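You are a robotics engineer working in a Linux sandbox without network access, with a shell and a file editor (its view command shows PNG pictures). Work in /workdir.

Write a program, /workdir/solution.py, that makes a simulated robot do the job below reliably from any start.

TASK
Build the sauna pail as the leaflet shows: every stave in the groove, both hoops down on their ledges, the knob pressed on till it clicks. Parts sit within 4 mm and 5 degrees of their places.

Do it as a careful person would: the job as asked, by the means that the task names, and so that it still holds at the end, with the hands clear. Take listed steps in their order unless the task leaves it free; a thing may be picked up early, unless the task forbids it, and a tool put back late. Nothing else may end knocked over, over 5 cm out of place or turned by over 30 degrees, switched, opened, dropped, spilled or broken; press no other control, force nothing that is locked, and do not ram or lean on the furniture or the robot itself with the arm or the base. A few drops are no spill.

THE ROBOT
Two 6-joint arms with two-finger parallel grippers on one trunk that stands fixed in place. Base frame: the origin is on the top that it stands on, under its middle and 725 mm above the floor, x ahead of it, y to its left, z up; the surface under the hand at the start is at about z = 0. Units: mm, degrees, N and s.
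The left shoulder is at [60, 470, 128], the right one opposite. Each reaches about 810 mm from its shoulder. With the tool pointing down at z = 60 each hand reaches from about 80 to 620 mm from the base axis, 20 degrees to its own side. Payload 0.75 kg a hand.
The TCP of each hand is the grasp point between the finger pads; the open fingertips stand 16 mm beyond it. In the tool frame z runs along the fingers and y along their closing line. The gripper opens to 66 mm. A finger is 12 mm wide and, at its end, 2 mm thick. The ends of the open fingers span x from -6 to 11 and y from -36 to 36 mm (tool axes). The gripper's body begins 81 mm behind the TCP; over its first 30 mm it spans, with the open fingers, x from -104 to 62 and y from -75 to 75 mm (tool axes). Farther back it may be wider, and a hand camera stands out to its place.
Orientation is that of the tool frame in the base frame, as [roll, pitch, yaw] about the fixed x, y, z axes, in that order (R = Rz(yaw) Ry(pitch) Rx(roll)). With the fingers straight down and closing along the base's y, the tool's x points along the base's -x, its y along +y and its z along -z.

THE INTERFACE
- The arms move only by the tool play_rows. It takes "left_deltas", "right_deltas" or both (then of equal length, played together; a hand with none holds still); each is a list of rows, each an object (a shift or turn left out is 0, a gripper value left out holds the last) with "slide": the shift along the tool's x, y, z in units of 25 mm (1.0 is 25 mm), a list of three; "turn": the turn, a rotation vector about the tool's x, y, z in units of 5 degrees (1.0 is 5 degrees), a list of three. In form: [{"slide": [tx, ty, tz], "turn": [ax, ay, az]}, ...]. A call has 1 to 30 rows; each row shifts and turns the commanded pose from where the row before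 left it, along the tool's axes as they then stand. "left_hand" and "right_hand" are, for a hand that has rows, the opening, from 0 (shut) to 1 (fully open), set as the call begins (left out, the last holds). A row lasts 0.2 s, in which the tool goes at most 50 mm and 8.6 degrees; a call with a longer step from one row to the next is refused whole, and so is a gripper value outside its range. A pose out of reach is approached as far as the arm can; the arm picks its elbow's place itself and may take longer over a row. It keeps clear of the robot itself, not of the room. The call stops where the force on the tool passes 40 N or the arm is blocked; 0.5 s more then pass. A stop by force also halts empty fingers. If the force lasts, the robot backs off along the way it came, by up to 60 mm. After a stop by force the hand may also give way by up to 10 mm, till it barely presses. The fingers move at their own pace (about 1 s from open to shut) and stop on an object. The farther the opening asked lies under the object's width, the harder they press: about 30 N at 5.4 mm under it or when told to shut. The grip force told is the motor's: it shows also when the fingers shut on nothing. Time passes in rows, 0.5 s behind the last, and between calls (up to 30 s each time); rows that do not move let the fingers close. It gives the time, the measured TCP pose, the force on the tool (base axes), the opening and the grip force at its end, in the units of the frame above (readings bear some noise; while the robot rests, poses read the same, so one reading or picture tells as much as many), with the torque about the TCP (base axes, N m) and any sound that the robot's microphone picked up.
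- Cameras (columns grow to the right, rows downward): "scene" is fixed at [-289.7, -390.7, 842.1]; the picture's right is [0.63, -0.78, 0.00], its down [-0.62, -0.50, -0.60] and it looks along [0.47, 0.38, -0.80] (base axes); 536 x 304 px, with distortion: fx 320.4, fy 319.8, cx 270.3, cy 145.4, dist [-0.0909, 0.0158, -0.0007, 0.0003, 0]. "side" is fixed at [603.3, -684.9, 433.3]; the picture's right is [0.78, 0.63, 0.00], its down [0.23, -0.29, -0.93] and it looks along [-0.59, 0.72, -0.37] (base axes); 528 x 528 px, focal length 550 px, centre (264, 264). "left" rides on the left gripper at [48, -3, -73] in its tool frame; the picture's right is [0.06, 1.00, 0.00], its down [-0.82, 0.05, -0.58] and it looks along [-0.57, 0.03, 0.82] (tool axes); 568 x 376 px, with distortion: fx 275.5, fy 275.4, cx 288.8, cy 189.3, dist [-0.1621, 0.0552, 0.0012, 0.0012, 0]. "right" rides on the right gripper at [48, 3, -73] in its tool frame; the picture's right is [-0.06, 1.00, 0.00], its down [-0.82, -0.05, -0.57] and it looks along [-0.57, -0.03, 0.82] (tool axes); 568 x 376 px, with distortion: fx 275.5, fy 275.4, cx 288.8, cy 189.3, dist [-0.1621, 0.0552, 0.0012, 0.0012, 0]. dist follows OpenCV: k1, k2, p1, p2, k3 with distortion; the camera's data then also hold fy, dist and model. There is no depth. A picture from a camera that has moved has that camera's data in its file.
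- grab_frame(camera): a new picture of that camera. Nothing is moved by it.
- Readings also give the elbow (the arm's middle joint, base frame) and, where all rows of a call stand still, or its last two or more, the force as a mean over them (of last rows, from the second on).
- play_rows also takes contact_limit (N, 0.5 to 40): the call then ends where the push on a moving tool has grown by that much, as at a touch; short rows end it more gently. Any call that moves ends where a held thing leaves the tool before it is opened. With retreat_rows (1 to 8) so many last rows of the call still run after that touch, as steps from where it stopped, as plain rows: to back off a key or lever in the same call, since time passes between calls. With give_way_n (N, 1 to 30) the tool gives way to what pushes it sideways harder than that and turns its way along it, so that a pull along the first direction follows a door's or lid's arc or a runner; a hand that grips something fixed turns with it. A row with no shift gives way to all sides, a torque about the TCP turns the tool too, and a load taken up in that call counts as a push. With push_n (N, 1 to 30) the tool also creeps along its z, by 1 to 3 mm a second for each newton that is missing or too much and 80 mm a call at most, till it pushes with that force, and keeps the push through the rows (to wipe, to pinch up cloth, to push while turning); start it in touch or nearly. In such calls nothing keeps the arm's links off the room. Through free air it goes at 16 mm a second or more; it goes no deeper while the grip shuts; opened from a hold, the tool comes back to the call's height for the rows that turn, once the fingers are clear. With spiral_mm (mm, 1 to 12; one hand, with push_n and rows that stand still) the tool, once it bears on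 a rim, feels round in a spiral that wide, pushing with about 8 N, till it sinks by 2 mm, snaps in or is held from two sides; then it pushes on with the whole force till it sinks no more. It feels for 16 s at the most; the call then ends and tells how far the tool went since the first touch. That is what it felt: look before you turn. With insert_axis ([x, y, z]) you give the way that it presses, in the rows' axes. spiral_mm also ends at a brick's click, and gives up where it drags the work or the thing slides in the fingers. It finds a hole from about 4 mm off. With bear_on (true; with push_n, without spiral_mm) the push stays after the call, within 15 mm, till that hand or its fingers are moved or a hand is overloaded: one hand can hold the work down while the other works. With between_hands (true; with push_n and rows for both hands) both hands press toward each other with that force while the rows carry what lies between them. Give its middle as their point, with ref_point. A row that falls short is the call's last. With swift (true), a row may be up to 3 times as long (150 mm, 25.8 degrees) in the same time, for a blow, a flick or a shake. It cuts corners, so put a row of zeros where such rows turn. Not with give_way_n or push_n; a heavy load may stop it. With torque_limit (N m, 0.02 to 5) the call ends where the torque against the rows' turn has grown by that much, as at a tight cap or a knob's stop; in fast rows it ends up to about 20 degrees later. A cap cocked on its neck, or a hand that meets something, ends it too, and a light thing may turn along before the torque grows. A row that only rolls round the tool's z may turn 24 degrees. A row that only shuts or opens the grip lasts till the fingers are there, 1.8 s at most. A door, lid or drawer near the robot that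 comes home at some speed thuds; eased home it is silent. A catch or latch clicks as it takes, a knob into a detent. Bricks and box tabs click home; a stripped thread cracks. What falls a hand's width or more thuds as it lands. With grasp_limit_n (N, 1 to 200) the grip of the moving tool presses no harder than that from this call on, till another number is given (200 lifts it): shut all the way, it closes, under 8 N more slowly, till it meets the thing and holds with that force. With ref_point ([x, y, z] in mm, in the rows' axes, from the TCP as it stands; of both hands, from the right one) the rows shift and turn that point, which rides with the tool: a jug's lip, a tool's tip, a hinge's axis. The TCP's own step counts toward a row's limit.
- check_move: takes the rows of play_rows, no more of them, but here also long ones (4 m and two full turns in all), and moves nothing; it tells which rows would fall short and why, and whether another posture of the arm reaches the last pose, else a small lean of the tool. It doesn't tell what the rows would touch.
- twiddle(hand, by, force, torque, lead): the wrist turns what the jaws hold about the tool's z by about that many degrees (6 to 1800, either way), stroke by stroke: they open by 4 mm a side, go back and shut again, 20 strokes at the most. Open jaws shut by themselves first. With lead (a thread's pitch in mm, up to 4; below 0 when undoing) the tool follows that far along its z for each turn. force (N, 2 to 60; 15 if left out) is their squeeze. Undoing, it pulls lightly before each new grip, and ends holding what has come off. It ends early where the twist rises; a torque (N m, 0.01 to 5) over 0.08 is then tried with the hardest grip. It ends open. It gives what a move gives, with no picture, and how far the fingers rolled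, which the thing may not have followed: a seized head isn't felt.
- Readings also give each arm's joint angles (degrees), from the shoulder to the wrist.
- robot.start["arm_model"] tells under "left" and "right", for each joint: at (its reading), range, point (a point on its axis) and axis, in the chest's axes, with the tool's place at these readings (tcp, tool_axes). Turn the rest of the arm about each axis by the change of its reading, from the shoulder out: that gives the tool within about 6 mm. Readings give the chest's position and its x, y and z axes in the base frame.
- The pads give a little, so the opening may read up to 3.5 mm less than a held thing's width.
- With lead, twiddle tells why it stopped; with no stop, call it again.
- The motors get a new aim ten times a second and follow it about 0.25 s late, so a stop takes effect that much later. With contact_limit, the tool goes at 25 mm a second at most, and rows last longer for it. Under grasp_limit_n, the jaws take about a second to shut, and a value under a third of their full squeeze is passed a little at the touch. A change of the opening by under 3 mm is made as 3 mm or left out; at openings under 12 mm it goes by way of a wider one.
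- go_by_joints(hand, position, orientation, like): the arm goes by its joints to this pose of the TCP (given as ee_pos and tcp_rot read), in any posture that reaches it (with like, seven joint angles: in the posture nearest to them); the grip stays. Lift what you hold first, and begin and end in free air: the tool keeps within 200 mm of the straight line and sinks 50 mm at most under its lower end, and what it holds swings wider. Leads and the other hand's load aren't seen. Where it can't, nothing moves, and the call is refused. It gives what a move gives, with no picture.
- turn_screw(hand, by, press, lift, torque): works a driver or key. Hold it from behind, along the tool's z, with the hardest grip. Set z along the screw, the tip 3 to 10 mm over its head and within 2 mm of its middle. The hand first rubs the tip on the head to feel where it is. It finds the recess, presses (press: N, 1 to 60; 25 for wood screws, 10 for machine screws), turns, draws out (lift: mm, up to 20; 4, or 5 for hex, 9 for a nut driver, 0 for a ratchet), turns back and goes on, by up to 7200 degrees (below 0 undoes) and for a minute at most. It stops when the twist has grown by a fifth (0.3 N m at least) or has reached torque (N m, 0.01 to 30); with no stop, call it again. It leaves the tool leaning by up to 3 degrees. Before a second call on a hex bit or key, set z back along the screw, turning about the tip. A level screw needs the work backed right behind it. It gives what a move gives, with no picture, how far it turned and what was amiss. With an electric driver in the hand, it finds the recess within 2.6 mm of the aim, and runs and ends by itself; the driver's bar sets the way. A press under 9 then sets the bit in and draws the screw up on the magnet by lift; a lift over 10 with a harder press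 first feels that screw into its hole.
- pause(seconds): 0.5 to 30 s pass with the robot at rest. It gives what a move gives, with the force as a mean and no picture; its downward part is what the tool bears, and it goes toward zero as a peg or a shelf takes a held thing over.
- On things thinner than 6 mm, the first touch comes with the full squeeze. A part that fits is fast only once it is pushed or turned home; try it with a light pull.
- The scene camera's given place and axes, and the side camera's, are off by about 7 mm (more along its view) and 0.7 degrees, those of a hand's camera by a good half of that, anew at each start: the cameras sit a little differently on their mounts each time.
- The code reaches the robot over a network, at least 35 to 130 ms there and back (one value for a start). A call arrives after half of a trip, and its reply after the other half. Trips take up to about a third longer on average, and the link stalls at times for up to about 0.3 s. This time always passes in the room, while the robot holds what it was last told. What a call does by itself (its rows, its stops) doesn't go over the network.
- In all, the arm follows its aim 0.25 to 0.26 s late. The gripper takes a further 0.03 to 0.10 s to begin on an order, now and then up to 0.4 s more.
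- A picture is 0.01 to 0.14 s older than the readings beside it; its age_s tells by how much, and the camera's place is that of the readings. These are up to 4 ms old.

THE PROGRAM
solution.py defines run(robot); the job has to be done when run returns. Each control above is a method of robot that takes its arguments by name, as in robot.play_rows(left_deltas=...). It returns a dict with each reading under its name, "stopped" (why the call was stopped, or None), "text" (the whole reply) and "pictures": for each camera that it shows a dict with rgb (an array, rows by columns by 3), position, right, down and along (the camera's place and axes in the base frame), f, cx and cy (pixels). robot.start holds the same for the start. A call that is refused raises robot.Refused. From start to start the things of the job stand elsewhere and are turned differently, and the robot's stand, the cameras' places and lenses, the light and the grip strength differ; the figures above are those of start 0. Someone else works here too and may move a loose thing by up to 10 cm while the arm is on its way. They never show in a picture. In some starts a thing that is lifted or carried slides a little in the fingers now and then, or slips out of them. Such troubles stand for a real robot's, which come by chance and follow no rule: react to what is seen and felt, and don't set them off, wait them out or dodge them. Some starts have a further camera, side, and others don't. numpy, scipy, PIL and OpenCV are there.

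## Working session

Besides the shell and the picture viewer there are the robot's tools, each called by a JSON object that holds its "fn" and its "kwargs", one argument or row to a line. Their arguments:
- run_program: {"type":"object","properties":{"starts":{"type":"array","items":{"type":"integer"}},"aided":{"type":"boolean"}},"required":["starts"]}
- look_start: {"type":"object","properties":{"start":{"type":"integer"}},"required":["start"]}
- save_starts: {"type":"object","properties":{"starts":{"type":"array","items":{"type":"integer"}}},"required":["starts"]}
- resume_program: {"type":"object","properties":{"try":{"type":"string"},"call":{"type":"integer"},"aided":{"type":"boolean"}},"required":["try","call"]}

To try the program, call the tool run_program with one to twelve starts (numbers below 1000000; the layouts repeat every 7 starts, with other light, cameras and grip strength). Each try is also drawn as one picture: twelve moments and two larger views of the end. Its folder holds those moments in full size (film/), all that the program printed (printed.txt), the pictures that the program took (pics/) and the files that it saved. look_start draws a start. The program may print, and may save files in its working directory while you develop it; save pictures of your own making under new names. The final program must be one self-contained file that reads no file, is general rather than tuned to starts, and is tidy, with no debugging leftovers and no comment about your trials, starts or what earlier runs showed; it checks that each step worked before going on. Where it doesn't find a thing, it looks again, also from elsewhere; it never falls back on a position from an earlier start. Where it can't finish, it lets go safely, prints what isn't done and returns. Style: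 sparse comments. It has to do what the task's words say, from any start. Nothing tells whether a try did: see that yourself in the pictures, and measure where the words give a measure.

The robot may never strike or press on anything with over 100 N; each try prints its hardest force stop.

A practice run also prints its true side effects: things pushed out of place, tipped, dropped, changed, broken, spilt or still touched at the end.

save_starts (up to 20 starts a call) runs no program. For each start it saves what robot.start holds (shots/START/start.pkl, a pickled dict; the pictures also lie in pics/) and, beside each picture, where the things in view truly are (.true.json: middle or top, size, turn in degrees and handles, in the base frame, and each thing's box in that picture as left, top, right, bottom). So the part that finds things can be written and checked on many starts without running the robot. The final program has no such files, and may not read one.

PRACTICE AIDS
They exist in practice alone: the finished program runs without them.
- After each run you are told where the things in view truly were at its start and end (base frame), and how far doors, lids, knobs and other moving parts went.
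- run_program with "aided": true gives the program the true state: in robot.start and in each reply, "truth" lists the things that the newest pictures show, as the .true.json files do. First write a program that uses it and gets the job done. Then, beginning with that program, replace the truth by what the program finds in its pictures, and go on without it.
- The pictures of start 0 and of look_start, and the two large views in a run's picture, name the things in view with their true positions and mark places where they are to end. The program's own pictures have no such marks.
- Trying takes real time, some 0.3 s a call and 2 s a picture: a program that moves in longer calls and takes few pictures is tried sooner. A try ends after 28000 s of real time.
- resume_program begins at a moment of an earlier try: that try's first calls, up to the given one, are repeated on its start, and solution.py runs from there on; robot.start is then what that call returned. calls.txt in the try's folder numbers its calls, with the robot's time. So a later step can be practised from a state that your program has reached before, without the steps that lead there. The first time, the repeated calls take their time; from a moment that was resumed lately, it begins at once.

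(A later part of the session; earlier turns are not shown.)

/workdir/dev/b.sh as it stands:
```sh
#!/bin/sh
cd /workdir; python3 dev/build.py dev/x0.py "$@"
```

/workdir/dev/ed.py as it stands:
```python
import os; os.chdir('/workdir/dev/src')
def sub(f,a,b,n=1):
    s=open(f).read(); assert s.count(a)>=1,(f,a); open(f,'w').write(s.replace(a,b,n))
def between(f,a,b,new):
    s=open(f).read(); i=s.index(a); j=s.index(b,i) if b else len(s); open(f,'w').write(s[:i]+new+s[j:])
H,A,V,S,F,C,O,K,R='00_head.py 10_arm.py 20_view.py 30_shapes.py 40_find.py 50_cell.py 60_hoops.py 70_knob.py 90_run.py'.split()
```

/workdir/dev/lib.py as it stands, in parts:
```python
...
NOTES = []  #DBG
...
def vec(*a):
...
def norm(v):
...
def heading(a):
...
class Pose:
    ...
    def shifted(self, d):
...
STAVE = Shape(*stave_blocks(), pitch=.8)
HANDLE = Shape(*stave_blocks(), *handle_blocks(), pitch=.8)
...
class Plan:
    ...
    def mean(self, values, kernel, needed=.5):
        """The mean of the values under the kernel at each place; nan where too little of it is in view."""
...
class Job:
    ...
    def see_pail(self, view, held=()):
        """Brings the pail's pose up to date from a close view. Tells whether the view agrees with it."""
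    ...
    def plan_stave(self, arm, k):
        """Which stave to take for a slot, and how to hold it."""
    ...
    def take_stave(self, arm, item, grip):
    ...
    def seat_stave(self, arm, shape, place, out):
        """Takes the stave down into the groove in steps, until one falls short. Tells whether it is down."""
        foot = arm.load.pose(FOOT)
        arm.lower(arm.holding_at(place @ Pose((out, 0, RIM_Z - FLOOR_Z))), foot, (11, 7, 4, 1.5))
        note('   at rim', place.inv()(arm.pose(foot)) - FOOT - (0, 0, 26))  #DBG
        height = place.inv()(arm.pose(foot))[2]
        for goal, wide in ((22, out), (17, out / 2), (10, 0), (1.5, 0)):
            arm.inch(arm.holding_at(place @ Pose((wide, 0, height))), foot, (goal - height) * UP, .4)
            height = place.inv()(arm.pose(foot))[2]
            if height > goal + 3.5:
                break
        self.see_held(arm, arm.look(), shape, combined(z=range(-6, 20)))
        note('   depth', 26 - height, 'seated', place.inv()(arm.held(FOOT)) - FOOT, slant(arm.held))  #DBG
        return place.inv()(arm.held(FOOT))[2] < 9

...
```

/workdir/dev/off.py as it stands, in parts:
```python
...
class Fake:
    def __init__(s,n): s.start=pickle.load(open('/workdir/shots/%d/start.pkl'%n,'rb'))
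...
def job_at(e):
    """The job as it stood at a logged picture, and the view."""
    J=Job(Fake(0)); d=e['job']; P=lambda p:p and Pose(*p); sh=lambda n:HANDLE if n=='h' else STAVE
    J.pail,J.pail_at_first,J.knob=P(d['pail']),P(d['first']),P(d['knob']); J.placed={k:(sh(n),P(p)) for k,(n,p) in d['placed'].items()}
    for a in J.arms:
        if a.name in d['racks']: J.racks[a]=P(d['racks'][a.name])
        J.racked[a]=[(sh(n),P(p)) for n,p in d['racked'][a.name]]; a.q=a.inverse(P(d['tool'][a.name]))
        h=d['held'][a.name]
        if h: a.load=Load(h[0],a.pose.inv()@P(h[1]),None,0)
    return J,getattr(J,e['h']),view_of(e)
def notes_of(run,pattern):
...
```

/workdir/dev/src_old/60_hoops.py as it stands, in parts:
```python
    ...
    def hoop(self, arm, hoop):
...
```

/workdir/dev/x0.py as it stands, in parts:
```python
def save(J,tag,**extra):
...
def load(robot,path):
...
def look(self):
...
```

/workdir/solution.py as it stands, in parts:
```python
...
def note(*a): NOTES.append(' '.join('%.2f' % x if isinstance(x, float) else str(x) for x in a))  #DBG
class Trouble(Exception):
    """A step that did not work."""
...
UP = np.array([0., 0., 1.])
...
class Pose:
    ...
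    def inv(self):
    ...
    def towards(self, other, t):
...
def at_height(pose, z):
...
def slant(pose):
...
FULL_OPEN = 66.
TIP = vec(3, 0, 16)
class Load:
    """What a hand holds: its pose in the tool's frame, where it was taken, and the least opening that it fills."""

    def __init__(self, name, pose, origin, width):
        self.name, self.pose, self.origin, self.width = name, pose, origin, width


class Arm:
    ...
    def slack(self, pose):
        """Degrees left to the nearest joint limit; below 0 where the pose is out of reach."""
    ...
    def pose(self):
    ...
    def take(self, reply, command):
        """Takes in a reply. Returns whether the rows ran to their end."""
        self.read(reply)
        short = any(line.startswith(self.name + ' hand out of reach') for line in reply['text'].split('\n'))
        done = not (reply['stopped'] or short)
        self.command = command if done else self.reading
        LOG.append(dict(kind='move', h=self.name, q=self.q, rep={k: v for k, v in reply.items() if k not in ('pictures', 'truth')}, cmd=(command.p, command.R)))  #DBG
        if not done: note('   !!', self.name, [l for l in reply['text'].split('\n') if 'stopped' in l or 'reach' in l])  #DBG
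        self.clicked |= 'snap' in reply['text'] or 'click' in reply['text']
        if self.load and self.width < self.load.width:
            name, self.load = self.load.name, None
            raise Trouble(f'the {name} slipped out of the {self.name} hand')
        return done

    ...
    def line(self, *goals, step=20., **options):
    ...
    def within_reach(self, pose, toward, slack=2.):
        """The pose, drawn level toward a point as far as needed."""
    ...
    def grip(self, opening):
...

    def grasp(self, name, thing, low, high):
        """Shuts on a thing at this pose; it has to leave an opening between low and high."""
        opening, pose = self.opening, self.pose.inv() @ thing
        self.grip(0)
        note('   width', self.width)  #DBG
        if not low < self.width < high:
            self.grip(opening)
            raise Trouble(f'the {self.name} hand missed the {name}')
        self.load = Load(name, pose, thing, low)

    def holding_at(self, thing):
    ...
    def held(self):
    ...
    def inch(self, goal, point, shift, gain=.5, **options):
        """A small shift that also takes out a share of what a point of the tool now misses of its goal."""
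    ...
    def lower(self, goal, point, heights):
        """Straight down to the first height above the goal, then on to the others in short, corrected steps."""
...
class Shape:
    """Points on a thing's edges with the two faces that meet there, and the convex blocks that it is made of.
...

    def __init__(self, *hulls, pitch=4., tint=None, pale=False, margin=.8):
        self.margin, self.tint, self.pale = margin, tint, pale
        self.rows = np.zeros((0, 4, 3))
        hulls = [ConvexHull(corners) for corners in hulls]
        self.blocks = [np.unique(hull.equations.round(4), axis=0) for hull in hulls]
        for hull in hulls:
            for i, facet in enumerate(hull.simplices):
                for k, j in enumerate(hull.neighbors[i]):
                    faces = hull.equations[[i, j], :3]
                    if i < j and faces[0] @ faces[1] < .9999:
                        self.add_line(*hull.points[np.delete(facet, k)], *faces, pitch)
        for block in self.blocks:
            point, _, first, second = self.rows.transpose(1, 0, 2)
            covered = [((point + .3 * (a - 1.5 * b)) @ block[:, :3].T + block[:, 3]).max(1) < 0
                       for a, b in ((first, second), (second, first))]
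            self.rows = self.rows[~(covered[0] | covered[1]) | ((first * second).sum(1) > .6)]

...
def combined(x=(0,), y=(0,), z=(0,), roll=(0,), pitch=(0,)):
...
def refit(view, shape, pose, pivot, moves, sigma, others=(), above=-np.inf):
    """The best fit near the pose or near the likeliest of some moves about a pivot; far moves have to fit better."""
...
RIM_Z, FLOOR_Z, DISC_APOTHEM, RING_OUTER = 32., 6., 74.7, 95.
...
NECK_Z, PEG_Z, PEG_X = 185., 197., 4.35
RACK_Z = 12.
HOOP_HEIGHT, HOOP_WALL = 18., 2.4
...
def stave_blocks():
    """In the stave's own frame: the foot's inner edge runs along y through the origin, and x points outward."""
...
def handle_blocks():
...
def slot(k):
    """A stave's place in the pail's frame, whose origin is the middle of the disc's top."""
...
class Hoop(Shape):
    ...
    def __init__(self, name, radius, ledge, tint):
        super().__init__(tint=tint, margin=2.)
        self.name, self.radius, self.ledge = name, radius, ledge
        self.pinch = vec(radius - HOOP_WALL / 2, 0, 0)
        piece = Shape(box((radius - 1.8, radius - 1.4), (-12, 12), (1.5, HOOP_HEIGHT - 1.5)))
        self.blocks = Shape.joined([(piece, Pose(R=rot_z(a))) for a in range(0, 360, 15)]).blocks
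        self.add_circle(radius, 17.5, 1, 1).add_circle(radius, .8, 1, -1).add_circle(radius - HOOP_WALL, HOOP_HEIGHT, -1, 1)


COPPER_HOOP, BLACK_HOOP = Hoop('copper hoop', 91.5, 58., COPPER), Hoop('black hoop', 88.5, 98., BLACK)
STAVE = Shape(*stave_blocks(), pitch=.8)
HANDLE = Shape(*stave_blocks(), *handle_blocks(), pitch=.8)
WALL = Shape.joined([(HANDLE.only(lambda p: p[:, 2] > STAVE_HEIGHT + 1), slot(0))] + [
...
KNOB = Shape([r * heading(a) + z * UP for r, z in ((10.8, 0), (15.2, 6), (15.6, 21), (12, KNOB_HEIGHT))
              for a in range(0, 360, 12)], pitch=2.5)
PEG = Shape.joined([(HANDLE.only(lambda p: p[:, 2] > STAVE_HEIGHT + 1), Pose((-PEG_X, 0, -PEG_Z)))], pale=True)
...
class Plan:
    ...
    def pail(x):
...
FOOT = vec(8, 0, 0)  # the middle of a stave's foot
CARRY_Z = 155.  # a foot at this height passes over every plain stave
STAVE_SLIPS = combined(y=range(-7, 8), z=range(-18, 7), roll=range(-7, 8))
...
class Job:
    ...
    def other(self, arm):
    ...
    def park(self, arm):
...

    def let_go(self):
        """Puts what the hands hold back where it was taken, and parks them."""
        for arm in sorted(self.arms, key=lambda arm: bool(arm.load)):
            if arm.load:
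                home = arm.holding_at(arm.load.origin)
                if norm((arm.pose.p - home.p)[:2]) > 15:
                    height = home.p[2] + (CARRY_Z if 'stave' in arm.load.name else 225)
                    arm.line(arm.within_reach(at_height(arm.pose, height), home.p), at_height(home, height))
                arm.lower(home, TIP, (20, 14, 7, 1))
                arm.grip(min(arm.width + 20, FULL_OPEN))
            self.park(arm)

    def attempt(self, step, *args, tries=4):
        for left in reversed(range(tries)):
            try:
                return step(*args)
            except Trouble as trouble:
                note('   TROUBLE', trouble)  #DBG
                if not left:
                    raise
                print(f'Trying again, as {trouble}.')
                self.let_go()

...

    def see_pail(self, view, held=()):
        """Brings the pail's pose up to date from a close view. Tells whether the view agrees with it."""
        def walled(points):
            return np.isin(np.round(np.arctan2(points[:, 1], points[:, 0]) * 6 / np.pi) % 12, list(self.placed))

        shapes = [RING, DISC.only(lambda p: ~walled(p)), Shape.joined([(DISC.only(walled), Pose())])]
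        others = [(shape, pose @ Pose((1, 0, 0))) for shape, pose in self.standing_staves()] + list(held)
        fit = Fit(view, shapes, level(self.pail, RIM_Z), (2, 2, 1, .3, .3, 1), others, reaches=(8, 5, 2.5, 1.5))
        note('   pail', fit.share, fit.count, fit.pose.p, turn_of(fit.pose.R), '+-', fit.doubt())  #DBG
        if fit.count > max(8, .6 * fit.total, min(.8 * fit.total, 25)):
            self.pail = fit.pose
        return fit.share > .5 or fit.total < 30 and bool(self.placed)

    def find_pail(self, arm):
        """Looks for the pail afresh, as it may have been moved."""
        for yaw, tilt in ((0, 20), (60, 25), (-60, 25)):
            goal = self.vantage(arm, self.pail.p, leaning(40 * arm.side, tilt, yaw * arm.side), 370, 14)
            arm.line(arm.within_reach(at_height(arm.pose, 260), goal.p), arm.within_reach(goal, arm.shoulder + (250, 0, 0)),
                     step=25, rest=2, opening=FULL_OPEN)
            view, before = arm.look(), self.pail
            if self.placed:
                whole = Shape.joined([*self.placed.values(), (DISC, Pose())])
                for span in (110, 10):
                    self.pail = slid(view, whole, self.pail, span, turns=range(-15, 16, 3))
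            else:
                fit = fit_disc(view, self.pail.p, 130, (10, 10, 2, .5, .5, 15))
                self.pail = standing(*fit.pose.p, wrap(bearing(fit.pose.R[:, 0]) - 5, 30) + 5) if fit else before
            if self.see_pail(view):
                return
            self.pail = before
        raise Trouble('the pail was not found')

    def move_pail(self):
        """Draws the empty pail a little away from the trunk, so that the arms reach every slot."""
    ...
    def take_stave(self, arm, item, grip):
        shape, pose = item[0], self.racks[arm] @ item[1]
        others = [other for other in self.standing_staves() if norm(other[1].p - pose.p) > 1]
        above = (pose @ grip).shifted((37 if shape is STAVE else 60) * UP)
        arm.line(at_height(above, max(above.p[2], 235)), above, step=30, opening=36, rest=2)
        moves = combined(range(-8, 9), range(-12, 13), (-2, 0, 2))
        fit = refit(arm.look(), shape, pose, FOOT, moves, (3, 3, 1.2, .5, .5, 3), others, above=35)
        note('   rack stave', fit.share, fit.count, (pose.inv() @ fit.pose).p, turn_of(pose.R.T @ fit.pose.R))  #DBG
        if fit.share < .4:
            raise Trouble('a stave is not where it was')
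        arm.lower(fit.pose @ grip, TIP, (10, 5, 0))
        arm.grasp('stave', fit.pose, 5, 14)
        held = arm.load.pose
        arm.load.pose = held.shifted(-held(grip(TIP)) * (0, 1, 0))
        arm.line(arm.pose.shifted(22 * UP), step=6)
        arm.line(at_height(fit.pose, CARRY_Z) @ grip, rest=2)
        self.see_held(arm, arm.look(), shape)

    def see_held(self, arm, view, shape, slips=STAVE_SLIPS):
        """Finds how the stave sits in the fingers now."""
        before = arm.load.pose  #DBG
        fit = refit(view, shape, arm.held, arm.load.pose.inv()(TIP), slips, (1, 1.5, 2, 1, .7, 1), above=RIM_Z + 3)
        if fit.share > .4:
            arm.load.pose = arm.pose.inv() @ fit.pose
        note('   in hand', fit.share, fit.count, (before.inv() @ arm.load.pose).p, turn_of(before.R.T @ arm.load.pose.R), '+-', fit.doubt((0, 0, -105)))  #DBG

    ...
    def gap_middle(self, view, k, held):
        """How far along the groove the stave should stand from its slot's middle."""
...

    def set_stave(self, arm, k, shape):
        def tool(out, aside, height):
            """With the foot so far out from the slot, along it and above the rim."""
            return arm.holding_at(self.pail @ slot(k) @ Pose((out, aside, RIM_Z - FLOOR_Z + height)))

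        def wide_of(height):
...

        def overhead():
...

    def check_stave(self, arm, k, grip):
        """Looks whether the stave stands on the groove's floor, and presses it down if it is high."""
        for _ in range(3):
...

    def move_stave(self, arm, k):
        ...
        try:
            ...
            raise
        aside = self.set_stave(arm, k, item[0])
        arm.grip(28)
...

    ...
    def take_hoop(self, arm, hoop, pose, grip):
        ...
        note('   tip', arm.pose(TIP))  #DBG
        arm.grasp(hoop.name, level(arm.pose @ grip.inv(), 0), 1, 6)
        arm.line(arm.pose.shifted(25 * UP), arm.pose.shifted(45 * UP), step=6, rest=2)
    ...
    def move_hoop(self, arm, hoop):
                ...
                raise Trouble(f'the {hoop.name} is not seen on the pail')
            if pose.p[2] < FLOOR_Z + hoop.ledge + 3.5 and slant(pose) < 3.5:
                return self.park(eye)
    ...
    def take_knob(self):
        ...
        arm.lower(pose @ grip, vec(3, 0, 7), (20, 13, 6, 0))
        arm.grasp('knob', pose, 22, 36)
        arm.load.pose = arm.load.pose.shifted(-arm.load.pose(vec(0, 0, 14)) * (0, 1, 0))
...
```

View /workdir/start0/pics/000_scene.png

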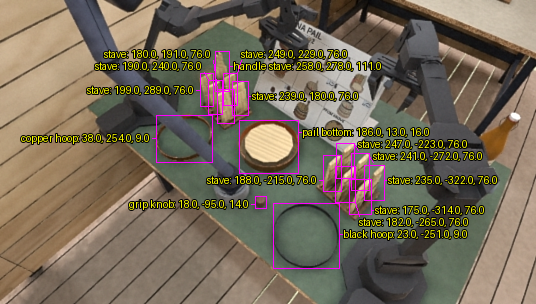

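```bash
cd /workdir/dev; cat x0.py; ls /workdir/runs | tail -12; nproc; free -g; cat > i2.py <<'E'
from off import *
import random
random.seed(1)
rows=[]
for s,k,n,L,l in notes_of(sys.argv[1],'^   pail'):
    if k is None: continue
    J,arm,v=job_at(L[n]); held=[(HANDLE if k=='0' else STAVE,arm.held)] if arm.load else []
    p0=J.pail; J.see_pail(v,held); w=NOTES[-1].split(); good=J.pail; out=[float(w[1]),int(w[2])]
    for d in (5,10,20,40):
        a=random.uniform(0,360); J.pail=p0.shifted(d*heading(a)); J.see_pail(v,held); w=NOTES[-1].split()
        p=vec(*[float(x) for x in NOTES[-1].split('[')[1].split(']')[0].split()])
        out+= [float(w[1]),int(w[2]),norm(p-good.p)]
    rows.append([int(k),bool(held)]+out)
rows=np.array(rows); np.save('/tmp/i2.npy',rows)
for k in range(12):
  for h in (1,0):
    r=rows[(rows[:,0]==k)&(rows[:,1]==h)]
    if not len(r): continue
    wrong=np.concatenate([r[r[:,6+3*i]>2.5][:,4+3*i:6+3*i] for i in range(4)])
    print(k,h,len(r),'right: min share %.2f min count %d'%(r[:,2].min(),r[:,3].min()),'wrong n',len(wrong),'top',wrong[np.argsort(-wrong[:,0])[:3]].tolist(), 'recovered',[(r[:,6+3*i]<2.5).mean().round(1) for i in range(4)])
E
time python3 i2.py 033
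```

```text
def save(J,tag,**extra):
    P=lambda p:(p.p,p.R); nm=lambda s:'h' if s is HANDLE else 's'
    d=dict(racks={a.name:P(p) for a,p in J.racks.items()},pail=P(J.pail),first=P(J.pail_at_first),placed={k:(nm(s),P(p)) for k,(s,p) in J.placed.items()},racked={a.name:[(nm(s),P(p)) for s,p in v] for a,v in J.racked.items()},
      arms={a.name:dict(off=a.offsets,mount=P(a.mount),smount=P(a.stated_mount),cmd=P(a.command),opening=a.opening,load=a.load and (a.load.name,P(a.load.pose),P(a.load.origin),a.load.width),reply={k:v for k,v in a.reply.items() if k not in('pictures','truth')}) for a in J.arms},calls=CALLS[0],
      start={k:v for k,v in getattr(J,'_start',J.robot.start).items() if k!='truth'},extra={k:P(v) if isinstance(v,Pose) else v for k,v in extra.items()})
    pickle.dump(d,open('state_%s.pkl'%tag,'wb')); note('saved',tag,'call',CALLS[0])

def load(robot,path):
    d=pickle.load(open(path,'rb')); sh=lambda n:HANDLE if n=='h' else STAVE
    class R0: start=d['start']
    J=Job(R0()); J._start=d['start']; J.extra={k:Pose(*v) if isinstance(v,tuple) else v for k,v in d.get('extra',{}).items()}; J.robot=robot; CALLS[0]=d['calls']
    for a in J.arms:
        e=d['arms'][a.name]; a.robot=robot; a.offsets=e['off']; a.mount=Pose(*e['mount']); a.command=Pose(*e['cmd']); a.opening=e['opening']; a.read(e['reply'])
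        J.racked[a]=[(sh(n),Pose(*p)) for n,p in d['racked'][a.name]]
        if e.get('load'): n,p,o,w=e['load']; a.load=Load(n,Pose(*p),Pose(*o),w)
    J.racks={a:Pose(*d.get('racks',{'left':((277,193,12),np.eye(3)),'right':((291,-280,12),np.eye(3))})[a.name]) for a in J.arms if a.name in d.get('racks',('left','right'))}
    J.pail=Pose(*d['pail']); J.pail_at_first=Pose(*d.get('first',((205,-28,32),np.eye(3)))); J.placed={k:(sh(n),Pose(*p)) for k,(n,p) in d['placed'].items()}
    return J

_init=Job.__init__; _look=Arm.look
def __init__(self,robot):
    global JOB; _init(self,robot); JOB=self
def look(self):
    v=_look(self); J=JOB; P=lambda p:p and (p.p,p.R); nm=lambda s:'h' if s is HANDLE else 's'
    LOG[v.n]['job']=dict(pail=P(J.pail),first=P(J.pail_at_first),knob=P(J.knob),racks={a.name:P(p) for a,p in J.racks.items()},placed={k:(nm(s),P(p)) for k,(s,p) in J.placed.items()},racked={a.name:[(nm(s),P(p)) for s,p in x] for a,x in J.racked.items()},
        held={a.name:a.load and (a.load.name,P(a.held)) for a in J.arms},tool={a.name:P(a.pose) for a in J.arms})
    return v
Job.__init__=__init__; Arm.look=look
027_start1
028_start1
029_start1
030_start1
031_start0
031_start2
031_start6
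032_start0
033_start2
033_start4
033_start5
033_start6
2
               total        used        free      shared  buff/cache   available
Mem:               3           0           2           0           0           3
Swap:              0           0           0
0 1 4 right: min share 0.76 min count 84 wrong n 8 top [[0.17, 21.0], [0.14, 19.0], [0.09, 10.0]] recovered [np.float64(1.0), np.float64(1.0), np.float64(0.0), np.float64(0.0)]
0 0 4 right: min share 0.73 min count 76 wrong n 8 top [[0.63, 72.0], [0.2, 18.0], [0.18, 18.0]] recovered [np.float64(1.0), np.float64(1.0), np.float64(0.0), np.float64(0.0)]
1 1 4 right: min share 0.90 min count 91 wrong n 8 top [[0.16, 18.0], [0.15, 17.0], [0.12, 11.0]] recovered [np.float64(1.0), np.float64(1.0), np.float64(0.0), np.float64(0.0)]
1 0 4 right: min share 0.91 min count 82 wrong n 7 top [[0.84, 78.0], [0.11, 11.0], [0.06, 5.0]] recovered [np.float64(1.0), np.float64(0.8), np.float64(0.5), np.float64(0.0)]
2 1 4 right: min share 0.85 min count 87 wrong n 8 top [[0.17, 21.0], [0.15, 15.0], [0.14, 13.0]] recovered [np.float64(1.0), np.float64(1.0), np.float64(0.0), np.float64(0.0)]
2 0 4 right: min share 0.85 min count 80 wrong n 9 top [[0.81, 74.0], [0.13, 13.0], [0.1, 8.0]] recovered [np.float64(0.8), np.float64(1.0), np.float64(0.0), np.float64(0.0)]
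3 1 4 right: min share 0.80 min count 74 wrong n 9 top [[0.89, 66.0], [0.18, 20.0], [0.17, 11.0]] recovered [np.float64(1.0), np.float64(0.8), np.float64(0.0), np.float64(0.0)]
3 0 4 right: min share 0.74 min count 62 wrong n 10 top [[0.85, 57.0], [0.26, 17.0], [0.18, 14.0]] recovered [np.float64(1.0), np.float64(0.5), np.float64(0.0), np.float64(0.0)]
4 1 4 right: min share 0.67 min count 60 wrong n 7 top [[0.71, 87.0], [0.13, 15.0], [0.1, 8.0]] recovered [np.float64(1.0), np.float64(1.0), np.float64(0.2), np.float64(0.0)]
4 0 5 right: min share 0.65 min count 55 wrong n 14 top [[0.91, 98.0], [0.87, 91.0], [0.81, 90.0]] recovered [np.float64(0.6), np.float64(0.4), np.float64(0.2), np.float64(0.0)]
5 1 4 right: min share 0.89 min count 85 wrong n 8 top [[0.23, 25.0], [0.14, 13.0], [0.11, 11.0]] recovered [np.float64(1.0), np.float64(1.0), np.float64(0.0), np.float64(0.0)]
5 0 4 right: min share 0.85 min count 86 wrong n 8 top [[0.25, 18.0], [0.19, 17.0], [0.17, 14.0]] recovered [np.float64(1.0), np.float64(1.0), np.float64(0.0), np.float64(0.0)]
6 1 6 right: min share 0.82 min count 19 wrong n 18 top [[0.9, 18.0], [0.67, 35.0], [0.36, 25.0]] recovered [np.float64(0.8), np.float64(0.2), np.float64(0.0), np.float64(0.0)]
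6 0 4 right: min share 0.66 min count 37 wrong n 14 top [[0.74, 20.0], [0.74, 40.0], [0.69, 44.0]] recovered [np.float64(0.5), np.float64(0.0), np.float64(0.0), np.float64(0.0)]
7 1 13 right: min share 0.64 min count 26 wrong n 39 top [[0.78, 14.0], [0.64, 16.0], [0.58, 11.0]] recovered [np.float64(0.8), np.float64(0.2), np.float64(0.0), np.float64(0.0)]
7 0 13 right: min share 0.55 min count 32 wrong n 29 top [[0.62, 45.0], [0.29, 17.0], [0.26, 11.0]] recovered [np.float64(0.9), np.float64(0.8), np.float64(0.0), np.float64(0.0)]
8 1 28 right: min share 0.50 min count 27 wrong n 87 top [[0.79, 15.0], [0.77, 20.0], [0.71, 32.0]] recovered [np.float64(0.8), np.float64(0.1), np.float64(0.0), np.float64(0.0)]
8 0 29 right: min share 0.42 min count 28 wrong n 75 top [[0.76, 34.0], [0.65, 45.0], [0.59, 32.0]] recovered [np.float64(1.0), np.float64(0.4), np.float64(0.0), np.float64(0.0)]
9 1 3 right: min share 0.90 min count 36 wrong n 8 top [[0.21, 11.0], [0.18, 12.0], [0.17, 9.0]] recovered [np.float64(1.0), np.float64(0.3), np.float64(0.0), np.float64(0.0)]
9 0 3 right: min share 0.88 min count 56 wrong n 7 top [[0.33, 22.0], [0.25, 17.0], [0.21, 15.0]] recovered [np.float64(1.0), np.float64(0.7), np.float64(0.0), np.float64(0.0)]
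10 1 4 right: min share 0.79 min count 48 wrong n 12 top [[0.41, 24.0], [0.38, 15.0], [0.33, 15.0]] recovered [np.float64(1.0), np.float64(0.0), np.float64(0.0), np.float64(0.0)]
10 0 5 right: min share 0.81 min count 55 wrong n 15 top [[0.89, 16.0], [0.49, 20.0], [0.39, 14.0]] recovered [np.float64(0.8), np.float64(0.2), np.float64(0.0), np.float64(0.0)]
11 1 4 right: min share 0.74 min count 41 wrong n 13 top [[0.58, 35.0], [0.48, 24.0], [0.25, 15.0]] recovered [np.float64(0.8), np.float64(0.0), np.float64(0.0), np.float64(0.0)]
11 0 5 right: min share 0.67 min count 45 wrong n 15 top [[0.57, 31.0], [0.38, 15.0], [0.26, 16.0]] recovered [np.float64(1.0), np.float64(0.0), np.float64(0.0), np.float64(0.0)]
real	0m58.709s
user	0m58.306s
sys	0m0.421s
```

```bash
cd /workdir/dev; python3 rep.py 033; awk '/== slot 6/,/== slot 7/' ../runs/033_start2/notes.txt | grep -v "inch\|pic" | cut -c1-170
```

```text
# 033_start2 | Trying again, as the stave for slot 8 does not enter the groove. / Trying again, as the stave for slot 8 does not enter the groove. / Trying again, as a stave is not where it was. / Stopped, as the right rack was not found. Not done: the right staves, the copper hoop, the black hoop, the knob.
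   calib 13 [0.46 0.17 0.33 0.23 0.14 0.09] [225.12 -55.36  32.  ] -3.96 ; drag 18.21 19.10 ; drag 3.50 0.27
   0:t14 !lim [0.66 y1 z5] | 1:t12 | 2:t10 | 3:t8 | 4:t10 | 5:t26 | 6:t10 [0.77 y6 z1] d3 [0.81 y6 z0] d2 P0.51/34 | 7:t10 | 11:t12 | 10:t10 | 8:t10 P0.35/18 P0.30/18 P0.33/17 P0.41/29 P0.27/17 P0.38/16 P0.54/65 P0.30/16 <the stave for slot 8 does not enter the groove> | 8:t10 P0.33/17 P0.50/35 P0.38/17 P0.33/17 P0.45/32 P0.30/16 P0.49/47 P0.44/51 P0.52/33 [0.63 y3 z0] d3 <the stave for slot 8 does not enter the groove> | 8:t10 <a stave is not where it was> <the right rack was not found> <the right rack was not found>
# 033_start4 | The pail is built.
   calib 13 [0.19 0.17 0.28 0.33 0.19 0.06] [221.74 -54.13  32.  ] 0.20 ; drag 16.31 14.78 ; drag 3.42 0.20
   0:t14 [0.69 y2 z4] p0=0.57 | 1:t12 | 2:t10 | 3:t8 [0.84 y-0 z-13] | 4:t10 [0.85 y2 z-10] | 5:t24 | 6:t10 | 7:t10 | 11:t12 | 10:t10 | 8:t10 P0.52/34 | 9:t10 | hoop s-1 e-2.6 on0.65 z67 t2 | hoop s-1 e-6.0 on0.90 z105 t3 | knob d6 snap
# 033_start5 | The pail is built.
   calib 13 [0.21 0.13 0.13 0.24 0.13 0.07] [216.23 -31.52  32.  ] 4.30 ; drag 37.43 10.63 ; drag 6.51 2.75 ; drag 3.37 1.65
   0:t10 | 1:t12 | 2:t10 | 3:t10 | 4:t4 | 5:t10 | 6:t16 [0.72 y4 z1] P0.52/17 | 7:t10 P0.38/16 P0.33/16 | 11:t12 | 10:t10 | 8:t10 P0.44/28 P0.47/30 P0.44/28 P0.42/27 P0.39/25 P0.52/72 P0.51/36 P0.26/11 | 9:t10 | hoop s-1 e-1.3 on0.58 z67 t3 | hoop s-1 e-0.2 e0.3 e1.4 e0.1 on0.93 z105 t2 | knob d6 snap
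# 033_start6 | Trying again, as the stave for slot 7 does not enter the groove. / Trying again, as the right hand missed the black hoop. / The pail is built.
   calib 14 [0.18 0.2  0.23 0.2  0.21 0.07] [158.89 -15.64  32.  ] 3.12 ; drag 68.40 11.74 ; drag 1.69 0.15
   0:t10 | 1:t12 | 2:t10 [0.75 y0 z-7] | 3:t8 | 4:t10 [0.86 y-0 z-14] | 5:t24 | 6:t10 P0.54/42 | 7:t10 P0.45/28 P0.38/20 P0.36/21 P0.34/21 P0.37/19 P0.40/21 P0.38/21 <the stave for slot 7 does not enter the groove> | 7:t10 P0.43/23 P0.51/32 P0.42/21 | 11:t12 | 10:t10 [0.94 y-1 z-16] | 8:t10 P0.50/30 P0.44/28 P0.45/30 P0.43/28 P0.38/23 P0.48/28 P0.51/29 P0.48/32 | 9:t10 | hoop !lim s-1 e-6.5 on0.73 z65 t1 | hoop <the right hand missed the black hoop> | hoop !lim s0 !lim e-5.7 on0.90 z105 t2 | knob d5 snap
== slot 6 right side 1 tilt 10 slack 2.01 [ 45. -30.   0.]
   rack stave 0.93 125 [-1.52 -0.13 -0.36] [ 0.02 -0.32 -0.07]
   width 8.70
   in hand 0.80 144 [-0.24 -2.6  -0.17] [0.15 0.07 0.21] +- [0.13 0.17 0.19]
   in hand 0.85 152 [-0.2   0.05 -0.11] [ 0.04  0.1  -0.15] +- [0.11 0.17 0.18]
   pail 0.68 25 [239.79 -43.79  31.9 ] [ 0.08  0.01 15.93] +- [0.32 0.34 0.56]
   placed 5 1.00 27 [ 1.76 -1.57  2.36] [0.06 0.12 0.02]
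   aside {-1: np.float64(-1.6303122806567396)}
   at rim [-0.45 -0.2   1.62]
   in hand 0.77 127 [2.14 6.2  0.54] [ 3.28 -1.17  0.46] +- [0.11 0.34 0.2 ]
   depth 3.32 seated [-0.77  0.47 22.87] 1.78
   in hand 0.81 145 [-1.3  -0.52  0.16] [-0.4   0.71 -0.41] +- [0.1  0.16 0.18]
   pail 0.68 23 [239.84 -43.21  32.23] [ 0.01  0.02 15.85] +- [0.34 0.36 0.55]
   placed 5 1.00 30 [0.07 1.98 2.35] [ 0.12 -0.    0.95]
   aside {-1: np.float64(1.9351004635379094)}
   at rim [ 0.36 -0.35  1.5 ]
   in hand 0.81 147 [1.26 5.98 0.33] [ 3.26 -0.69  0.76] +- [0.1  0.34 0.18]
   depth 2.41 seated [-1.15 -0.54 23.29] 1.44
   in hand 0.81 145 [-1.32 -0.24  0.23] [-0.27  0.71 -0.72] +- [0.11 0.25 0.18]
   pail 0.82 18 [239.94 -43.68  32.23] [ 0.04  0.   15.92] +- [0.56 0.44 0.73]
   placed 5 0.97 34 [-0.35  1.83  2.36] [0.11 0.02 0.83]
   aside {-1: np.float64(1.786300767950164)}
   at rim [0.49 0.3  1.32]
   in hand 0.80 132 [ 0.32 -0.55 -0.21] [-0.17 -0.14 -0.02] +- [0.12 0.45 0.2 ]
   depth 24.54 seated [ 0.67 -0.09  0.75] 0.51
   pail 0.51 34 [239.83 -43.36  31.74] [ 0.02 -0.04 16.11] +- [0.66 0.53 0.76]
   placed 6 0.85 115 [0.48 2.25 0.05] [-0.18 -0.07  0.45]
saved 6 call 274
== slot 7 right side 1 tilt 10 slack 8.61 [ -5. -30.   0.]
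```

```bash
cd /workdir/dev; cp -r src src_033; python3 - <<'E'
from ed import *
# loads know their shape
sub(A,'''    def __init__(self, name, pose, origin, width):
        self.name, self.pose, self.origin, self.width = name, pose, origin, width''','''    def __init__(self, shape, pose, origin, width):
        self.shape, self.pose, self.origin, self.width = shape, pose, origin, width''')
sub(A,"name, self.load = self.load.name, None","name, self.load = self.load.shape.name, None")
sub(A,"def grasp(self, name, thing, low, high):","def grasp(self, shape, thing, low, high):")
sub(A,"missed the {name}')","missed the {shape.name}')")
sub(A,"self.load = Load(name, pose, thing, low)","self.load = Load(shape, pose, thing, low)")
sub(V,'''    def __init__(self, *hulls, pitch=4., tint=None, pale=False, margin=.8):
        self.margin, self.tint, self.pale = margin, tint, pale''','''    def __init__(self, *hulls, name='', pitch=4., tint=None, pale=False, margin=.8):
        self.name, self.margin, self.tint, self.pale = name, margin, tint, pale''')
sub(S,'''        super().__init__(tint=tint, margin=2.)
        self.name, self.radius, self.ledge = name, radius, ledge''','''        super().__init__(name=name, tint=tint, margin=2.)
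        self.radius, self.ledge = radius, ledge''')
sub(S,"STAVE = Shape(*stave_blocks(), pitch=.8)","STAVE = Shape(*stave_blocks(), name='stave', pitch=.8)")
sub(S,"*handle_blocks(), pitch=.8)","*handle_blocks(), name='handle stave', pitch=.8)")
sub(S,"for a in range(0, 360, 12)], pitch=2.5)","for a in range(0, 360, 12)], name='knob', pitch=2.5)")
sub(S,"RACK_Z = 12.","RACK_Z, SLAT_HEIGHT = 12., 13.")
sub(O,"arm.grasp(hoop.name,","arm.grasp(hoop,")
sub(K,"arm.grasp('knob',","arm.grasp(KNOB,")
sub(C,"arm.grasp('stave',","arm.grasp(shape,")
between(C,"    def let_go(self):","    def attempt(",'''    def put_back(self, arm):
        shape, origin = arm.load.shape, arm.load.origin
        stave, home = shape in (STAVE, HANDLE), arm.holding_at(origin)
        if norm((arm.pose.p - home.p)[:2]) > 15:
            height = home.p[2] + (CARRY_Z - RACK_Z if stave else 225)
            arm.line(arm.within_reach(at_height(arm.pose, height), home.p), at_height(home, height))
        if stave:
            for x, y in ((0, 0), (0, 0), (1.5, 0), (-1.5, 0), (0, 1.5), (0, -1.5)):
                arm.line(arm.holding_at(origin.shifted(32 * UP)), step=10, rest=2)
                self.see_held(arm, arm.look())
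                if self.seat_stave(arm, origin @ Pose((x, y, 0)), SLAT_HEIGHT):
                    break
        else:
            arm.lower(home, TIP, (20, 14, 7, 1))
        arm.grip(min(arm.width + 20, FULL_OPEN))

    def let_go(self):
        """Puts what the hands hold back where it was taken, and parks them."""
        for arm in sorted(self.arms, key=lambda arm: bool(arm.load)):
            if arm.load:
                self.put_back(arm)
            self.park(arm)

''')
sub(C,"def see_pail(self, view, held=()):","def see_pail(self, view, held=(), needed=.42):")
between(C,"        if fit.count > max(8, .6 * fit.total","    def find_pail",'''        agrees = fit.share > needed and fit.count > 12 and (not self.placed or norm(fit.pose.p - self.pail.p) < 6)
        if agrees:
            self.pail = fit.pose
        return agrees

''')
sub(C,"self.see_held(arm, arm.look(), shape)\n","self.see_held(arm, arm.look())\n")
sub(C,"def see_held(self, arm, view, shape, slips=STAVE_SLIPS):","def see_held(self, arm, view, slips=STAVE_SLIPS):")
sub(C,"fit = refit(view, shape, arm.held, arm.load.pose.inv()(TIP), slips, (1, 1.5, 2, 1, .7, 1), above=RIM_Z + 3)","fit = refit(view, arm.load.shape, arm.held, arm.load.pose.inv()(TIP), slips, (1, 1.5, 2, 1, .7, 1), above=RIM_Z + 3)")
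between(C,"    def set_stave(self","    def check_stave",'''    def set_stave(self, arm, k):
        def tool(out, aside, height):
            """With the foot so far out from the slot, along it and above the rim."""
            return arm.holding_at(self.pail @ slot(k) @ Pose((out, aside, RIM_Z - FLOOR_Z + height)))

        def wide_of(height):
            return next((t for t in (tool(out, 0, height) for out in (15, 11, 8)) if arm.slack(t) > 0), tool(5, 0, height))

        def overhead():
            return arm.within_reach(wide_of(CARRY_Z - RIM_Z), arm.load.origin.p, 0)

        def sees_slot(needed):
            arm.line(wide_of(30), step=15, rest=2)
            view = arm.look()
            self.see_held(arm, view)
            return view if self.see_pail(view, [(arm.load.shape, arm.held)], needed) else None

        arm.line(overhead(), step=25)
        for out in (.5, .5, 1.1, -.1, 1.7, .5, 1.1, -.7):
            view = sees_slot(.42)
            if not view:
                arm.line(overhead(), arm.holding_at(at_height(arm.load.origin, CARRY_Z)))
                self.find_pail(self.other(arm))
                if not self.placed:
                    self.move_pail()
                self.park(self.other(arm))
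                arm.line(overhead())
                view = sees_slot(.3)
            if not view:
                raise Trouble(f'slot {k} is not seen')
            aside = self.gap_middle(view, k, [(arm.load.shape, arm.held)])
            arm.line(tool(4.5, aside, 22), step=8)
            if self.seat_stave(arm, self.pail @ slot(k) @ Pose((0, aside, 0)), RIM_Z - FLOOR_Z, out):
                return aside
            arm.line(tool(.5, aside, 14), step=8)
        raise Trouble(f'the stave for slot {k} does not enter the groove')

    def seat_stave(self, arm, place, rim, out=0.):
        """Takes the stave down past a rim in steps, until one falls short. Tells whether it is down."""
        free, foot = arm.load.pose, arm.load.pose(FOOT)
        arm.lower(arm.holding_at(place @ Pose((out, 0, rim))), foot, (11, 7, 4, 1.5))
        note('   at rim', place.inv()(arm.pose(foot)) - FOOT - (0, 0, rim))  #DBG
        height = place.inv()(arm.pose(foot))[2]
        for goal, wide in ((.85 * rim, out), (.65 * rim, out / 2), (.38 * rim, 0), (1.5, 0)):
            arm.inch(arm.holding_at(place @ Pose((wide, 0, height))), foot, (goal - height) * UP, .4)
            height = place.inv()(arm.pose(foot))[2]
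            if height > goal + 3.5:
                break
        self.see_held(arm, arm.look(), combined(z=range(-6, 20)))
        note('   depth', 26 - height, 'seated', place.inv()(arm.held(FOOT)) - FOOT, slant(arm.held))  #DBG
        down = place.inv()(arm.held(FOOT))[2] < rim / 3
        arm.load.pose = free.towards(arm.load.pose, .5)  # under load, the stave leans in the pads
        return down

''')
sub(C,"aside = self.set_stave(arm, k, item[0])","aside = self.set_stave(arm, k)")
sub(O,"pose.p[2] < FLOOR_Z + hoop.ledge + 3.5 and slant(pose) < 3.5","pose.p[2] < FLOOR_Z + hoop.ledge + 5.5 and slant(pose) < 4.5")
E
sed -i 's/a.load and (a.load.name,/a.load and (a.load.shape.name,/g; s/a.load=Load(n,Pose/a.load=Load(BY_NAME[n],Pose/' x0.py
echo "BY_NAME={s.name:s for s in (STAVE,HANDLE,KNOB,COPPER_HOOP,BLACK_HOOP)}" >> x0.py
sed -i 's/a.load=Load(h\[0\],/a.load=Load(BY_NAME[h[0]],/' off.py
./b.sh; python3 -m pyflakes ../solution.py 2>&1 | head; grep -n "seat_stave\|see_held" src/*.py
```

```text
python3.13: No module named pyflakes
src/50_cell.py:54:                self.see_held(arm, arm.look())
src/50_cell.py:55:                if self.seat_stave(arm, origin @ Pose((x, y, 0)), SLAT_HEIGHT):
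src/50_cell.py:263:        self.see_held(arm, arm.look())
src/50_cell.py:265:    def see_held(self, arm, view, slips=STAVE_SLIPS):
src/50_cell.py:312:            self.see_held(arm, view)
src/50_cell.py:330:            if self.seat_stave(arm, self.pail @ slot(k) @ Pose((0, aside, 0)), RIM_Z - FLOOR_Z, out):
src/50_cell.py:335:    def seat_stave(self, arm, place, rim, out=0.):
src/50_cell.py:346:        self.see_held(arm, arm.look(), combined(z=range(-6, 20)))
```

```bash
cd /workdir/dev; python3 - <<'E'
from ed import *
sub(C,"        free, foot = arm.load.pose, arm.load.pose(FOOT)\n","        foot = arm.load.pose(FOOT)\n")
between(C,"        down = place.inv()","    def check_stave","        return place.inv()(arm.held(FOOT))[2] < rim / 3\n\n")
E
cat x6.py; grep saved ../runs/033_start4/notes.txt | head -5
cat > x6.py <<'E'

def run(robot):
    J=load(robot,'/workdir/runs/033_start4/state_1.pkl'); global JOB; JOB=J
    arm=J.left
    for k in (2,5):
        item,grip=J.plan_stave(arm,k)
        J.take_stave(arm,item,grip)
        arm.line(arm.pose.shifted(vec(0,-60,0)))
        J.let_go()
E
./b.sh dev/x6.py
```

```text
def run(robot):
    J=load(robot,'/workdir/runs/031_start0/state_step1.pkl'); L,arm=J.arms
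    pail=level(J.pail,RIM_Z); goal=standing(pail.p[0]+20,pail.p[1],RIM_Z,bearing(pail.R[:,0])-45)
    grip = Pose(R=rot_z(-15 - bearing(pail.R[:, 0]))) @ Pose((93.1, 0, 5), leaning(0, 0, 90))
    arm.line((pail @ grip).shifted(150 * UP), step=30, opening=40, rest=2)
    arm.look()
    arm.line((pail @ grip).shifted(35 * UP), opening=14)
    arm.lower(pail @ grip, TIP, (20, 14, 0))
    arm.grip(0); note(arm.width)
    arm.line(*[pail.towards(goal,t) @ grip for t in np.linspace(.1,1,10)], step=5, rest=2)
    arm.grip(14)
    arm.line(arm.pose.shifted(130 * UP), step=10); arm.look()
    J.park(arm); J.scene()
saved step1 call 65
saved step2 call 92
saved 1 call 118
saved 2 call 144
saved 3 call 171
```

{"fn": "resume_program", "kwargs": {
  "try": "033_start4",
  "call": 118,
  "aided": true
}}

```text
start 4: the program ran to its end; ended at 292 s after 52 calls; force stops 0; side effects: none; picture: runs/034_start4/film.png
truly, at the start (base frame, mm): pail bottom middle [219.0, -53.0, 16.0], turned -90.0 degrees; handle stave middle [301.0, 198.0, 111.0], turned -95.0 degrees; stave middle [297.0, 148.0, 76.0], turned -95.0 degrees; stave middle [293.0, 98.0, 76.0], turned -95.0 degrees; stave middle [241.0, 203.0, 76.0], turned -95.0 degrees; stave middle [237.0, 153.0, 76.0], turned -95.0 degrees; stave middle [233.0, 103.0, 76.0], turned -95.0 degrees; stave middle [300.0, -250.0, 76.0], turned -88.0 degrees; stave middle [302.0, -300.0, 76.0], turned -88.0 degrees; stave middle [304.0, -350.0, 76.0], turned -88.0 degrees; stave middle [240.0, -252.0, 76.0], turned -88.0 degrees; stave middle [242.0, -302.0, 76.0], turned -88.0 degrees; stave middle [244.0, -352.0, 76.0], turned -88.0 degrees; copper hoop middle [85.0, 207.0, 9.0], turned -94.0 degrees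; black hoop middle [86.0, -271.0, 9.0], turned -91.0 degrees; grip knob middle [5.0, -121.0, 14.0], turned -112.0 degrees
truly, at the end (base frame, mm): pail bottom middle [233.0, -51.0, 16.0], turned -76.0 degrees; handle stave middle [315.0, -34.0, 105.0], turned 14.0 degrees; stave middle [297.0, 148.0, 76.0], turned -95.0 degrees; stave middle [293.0, 98.0, 76.0], turned -94.0 degrees; stave middle [241.0, 203.0, 76.0], turned -95.0 degrees; stave middle [236.0, 153.0, 76.0], turned -95.0 degrees; stave middle [295.0, 5.0, 70.0], turned 44.0 degrees; stave middle [300.0, -250.0, 76.0], turned -88.0 degrees; stave middle [302.0, -300.0, 76.0], turned -88.0 degrees; stave middle [304.0, -350.0, 76.0], turned -88.0 degrees; stave middle [240.0, -252.0, 76.0], turned -88.0 degrees; stave middle [242.0, -302.0, 76.0], turned -88.0 degrees; stave middle [244.0, -352.0, 76.0], turned -88.0 degrees; copper hoop middle [85.0, 207.0, 9.0], turned -94.0 degrees; black hoop middle [86.0, -271.0, 9.0], turned -91.0 degrees; grip knob middle [5.0, -121.0, 14.0], turned -112.0 degrees
```

```bash
cd /workdir/dev; ./b.sh
```

```text
(no output)
```

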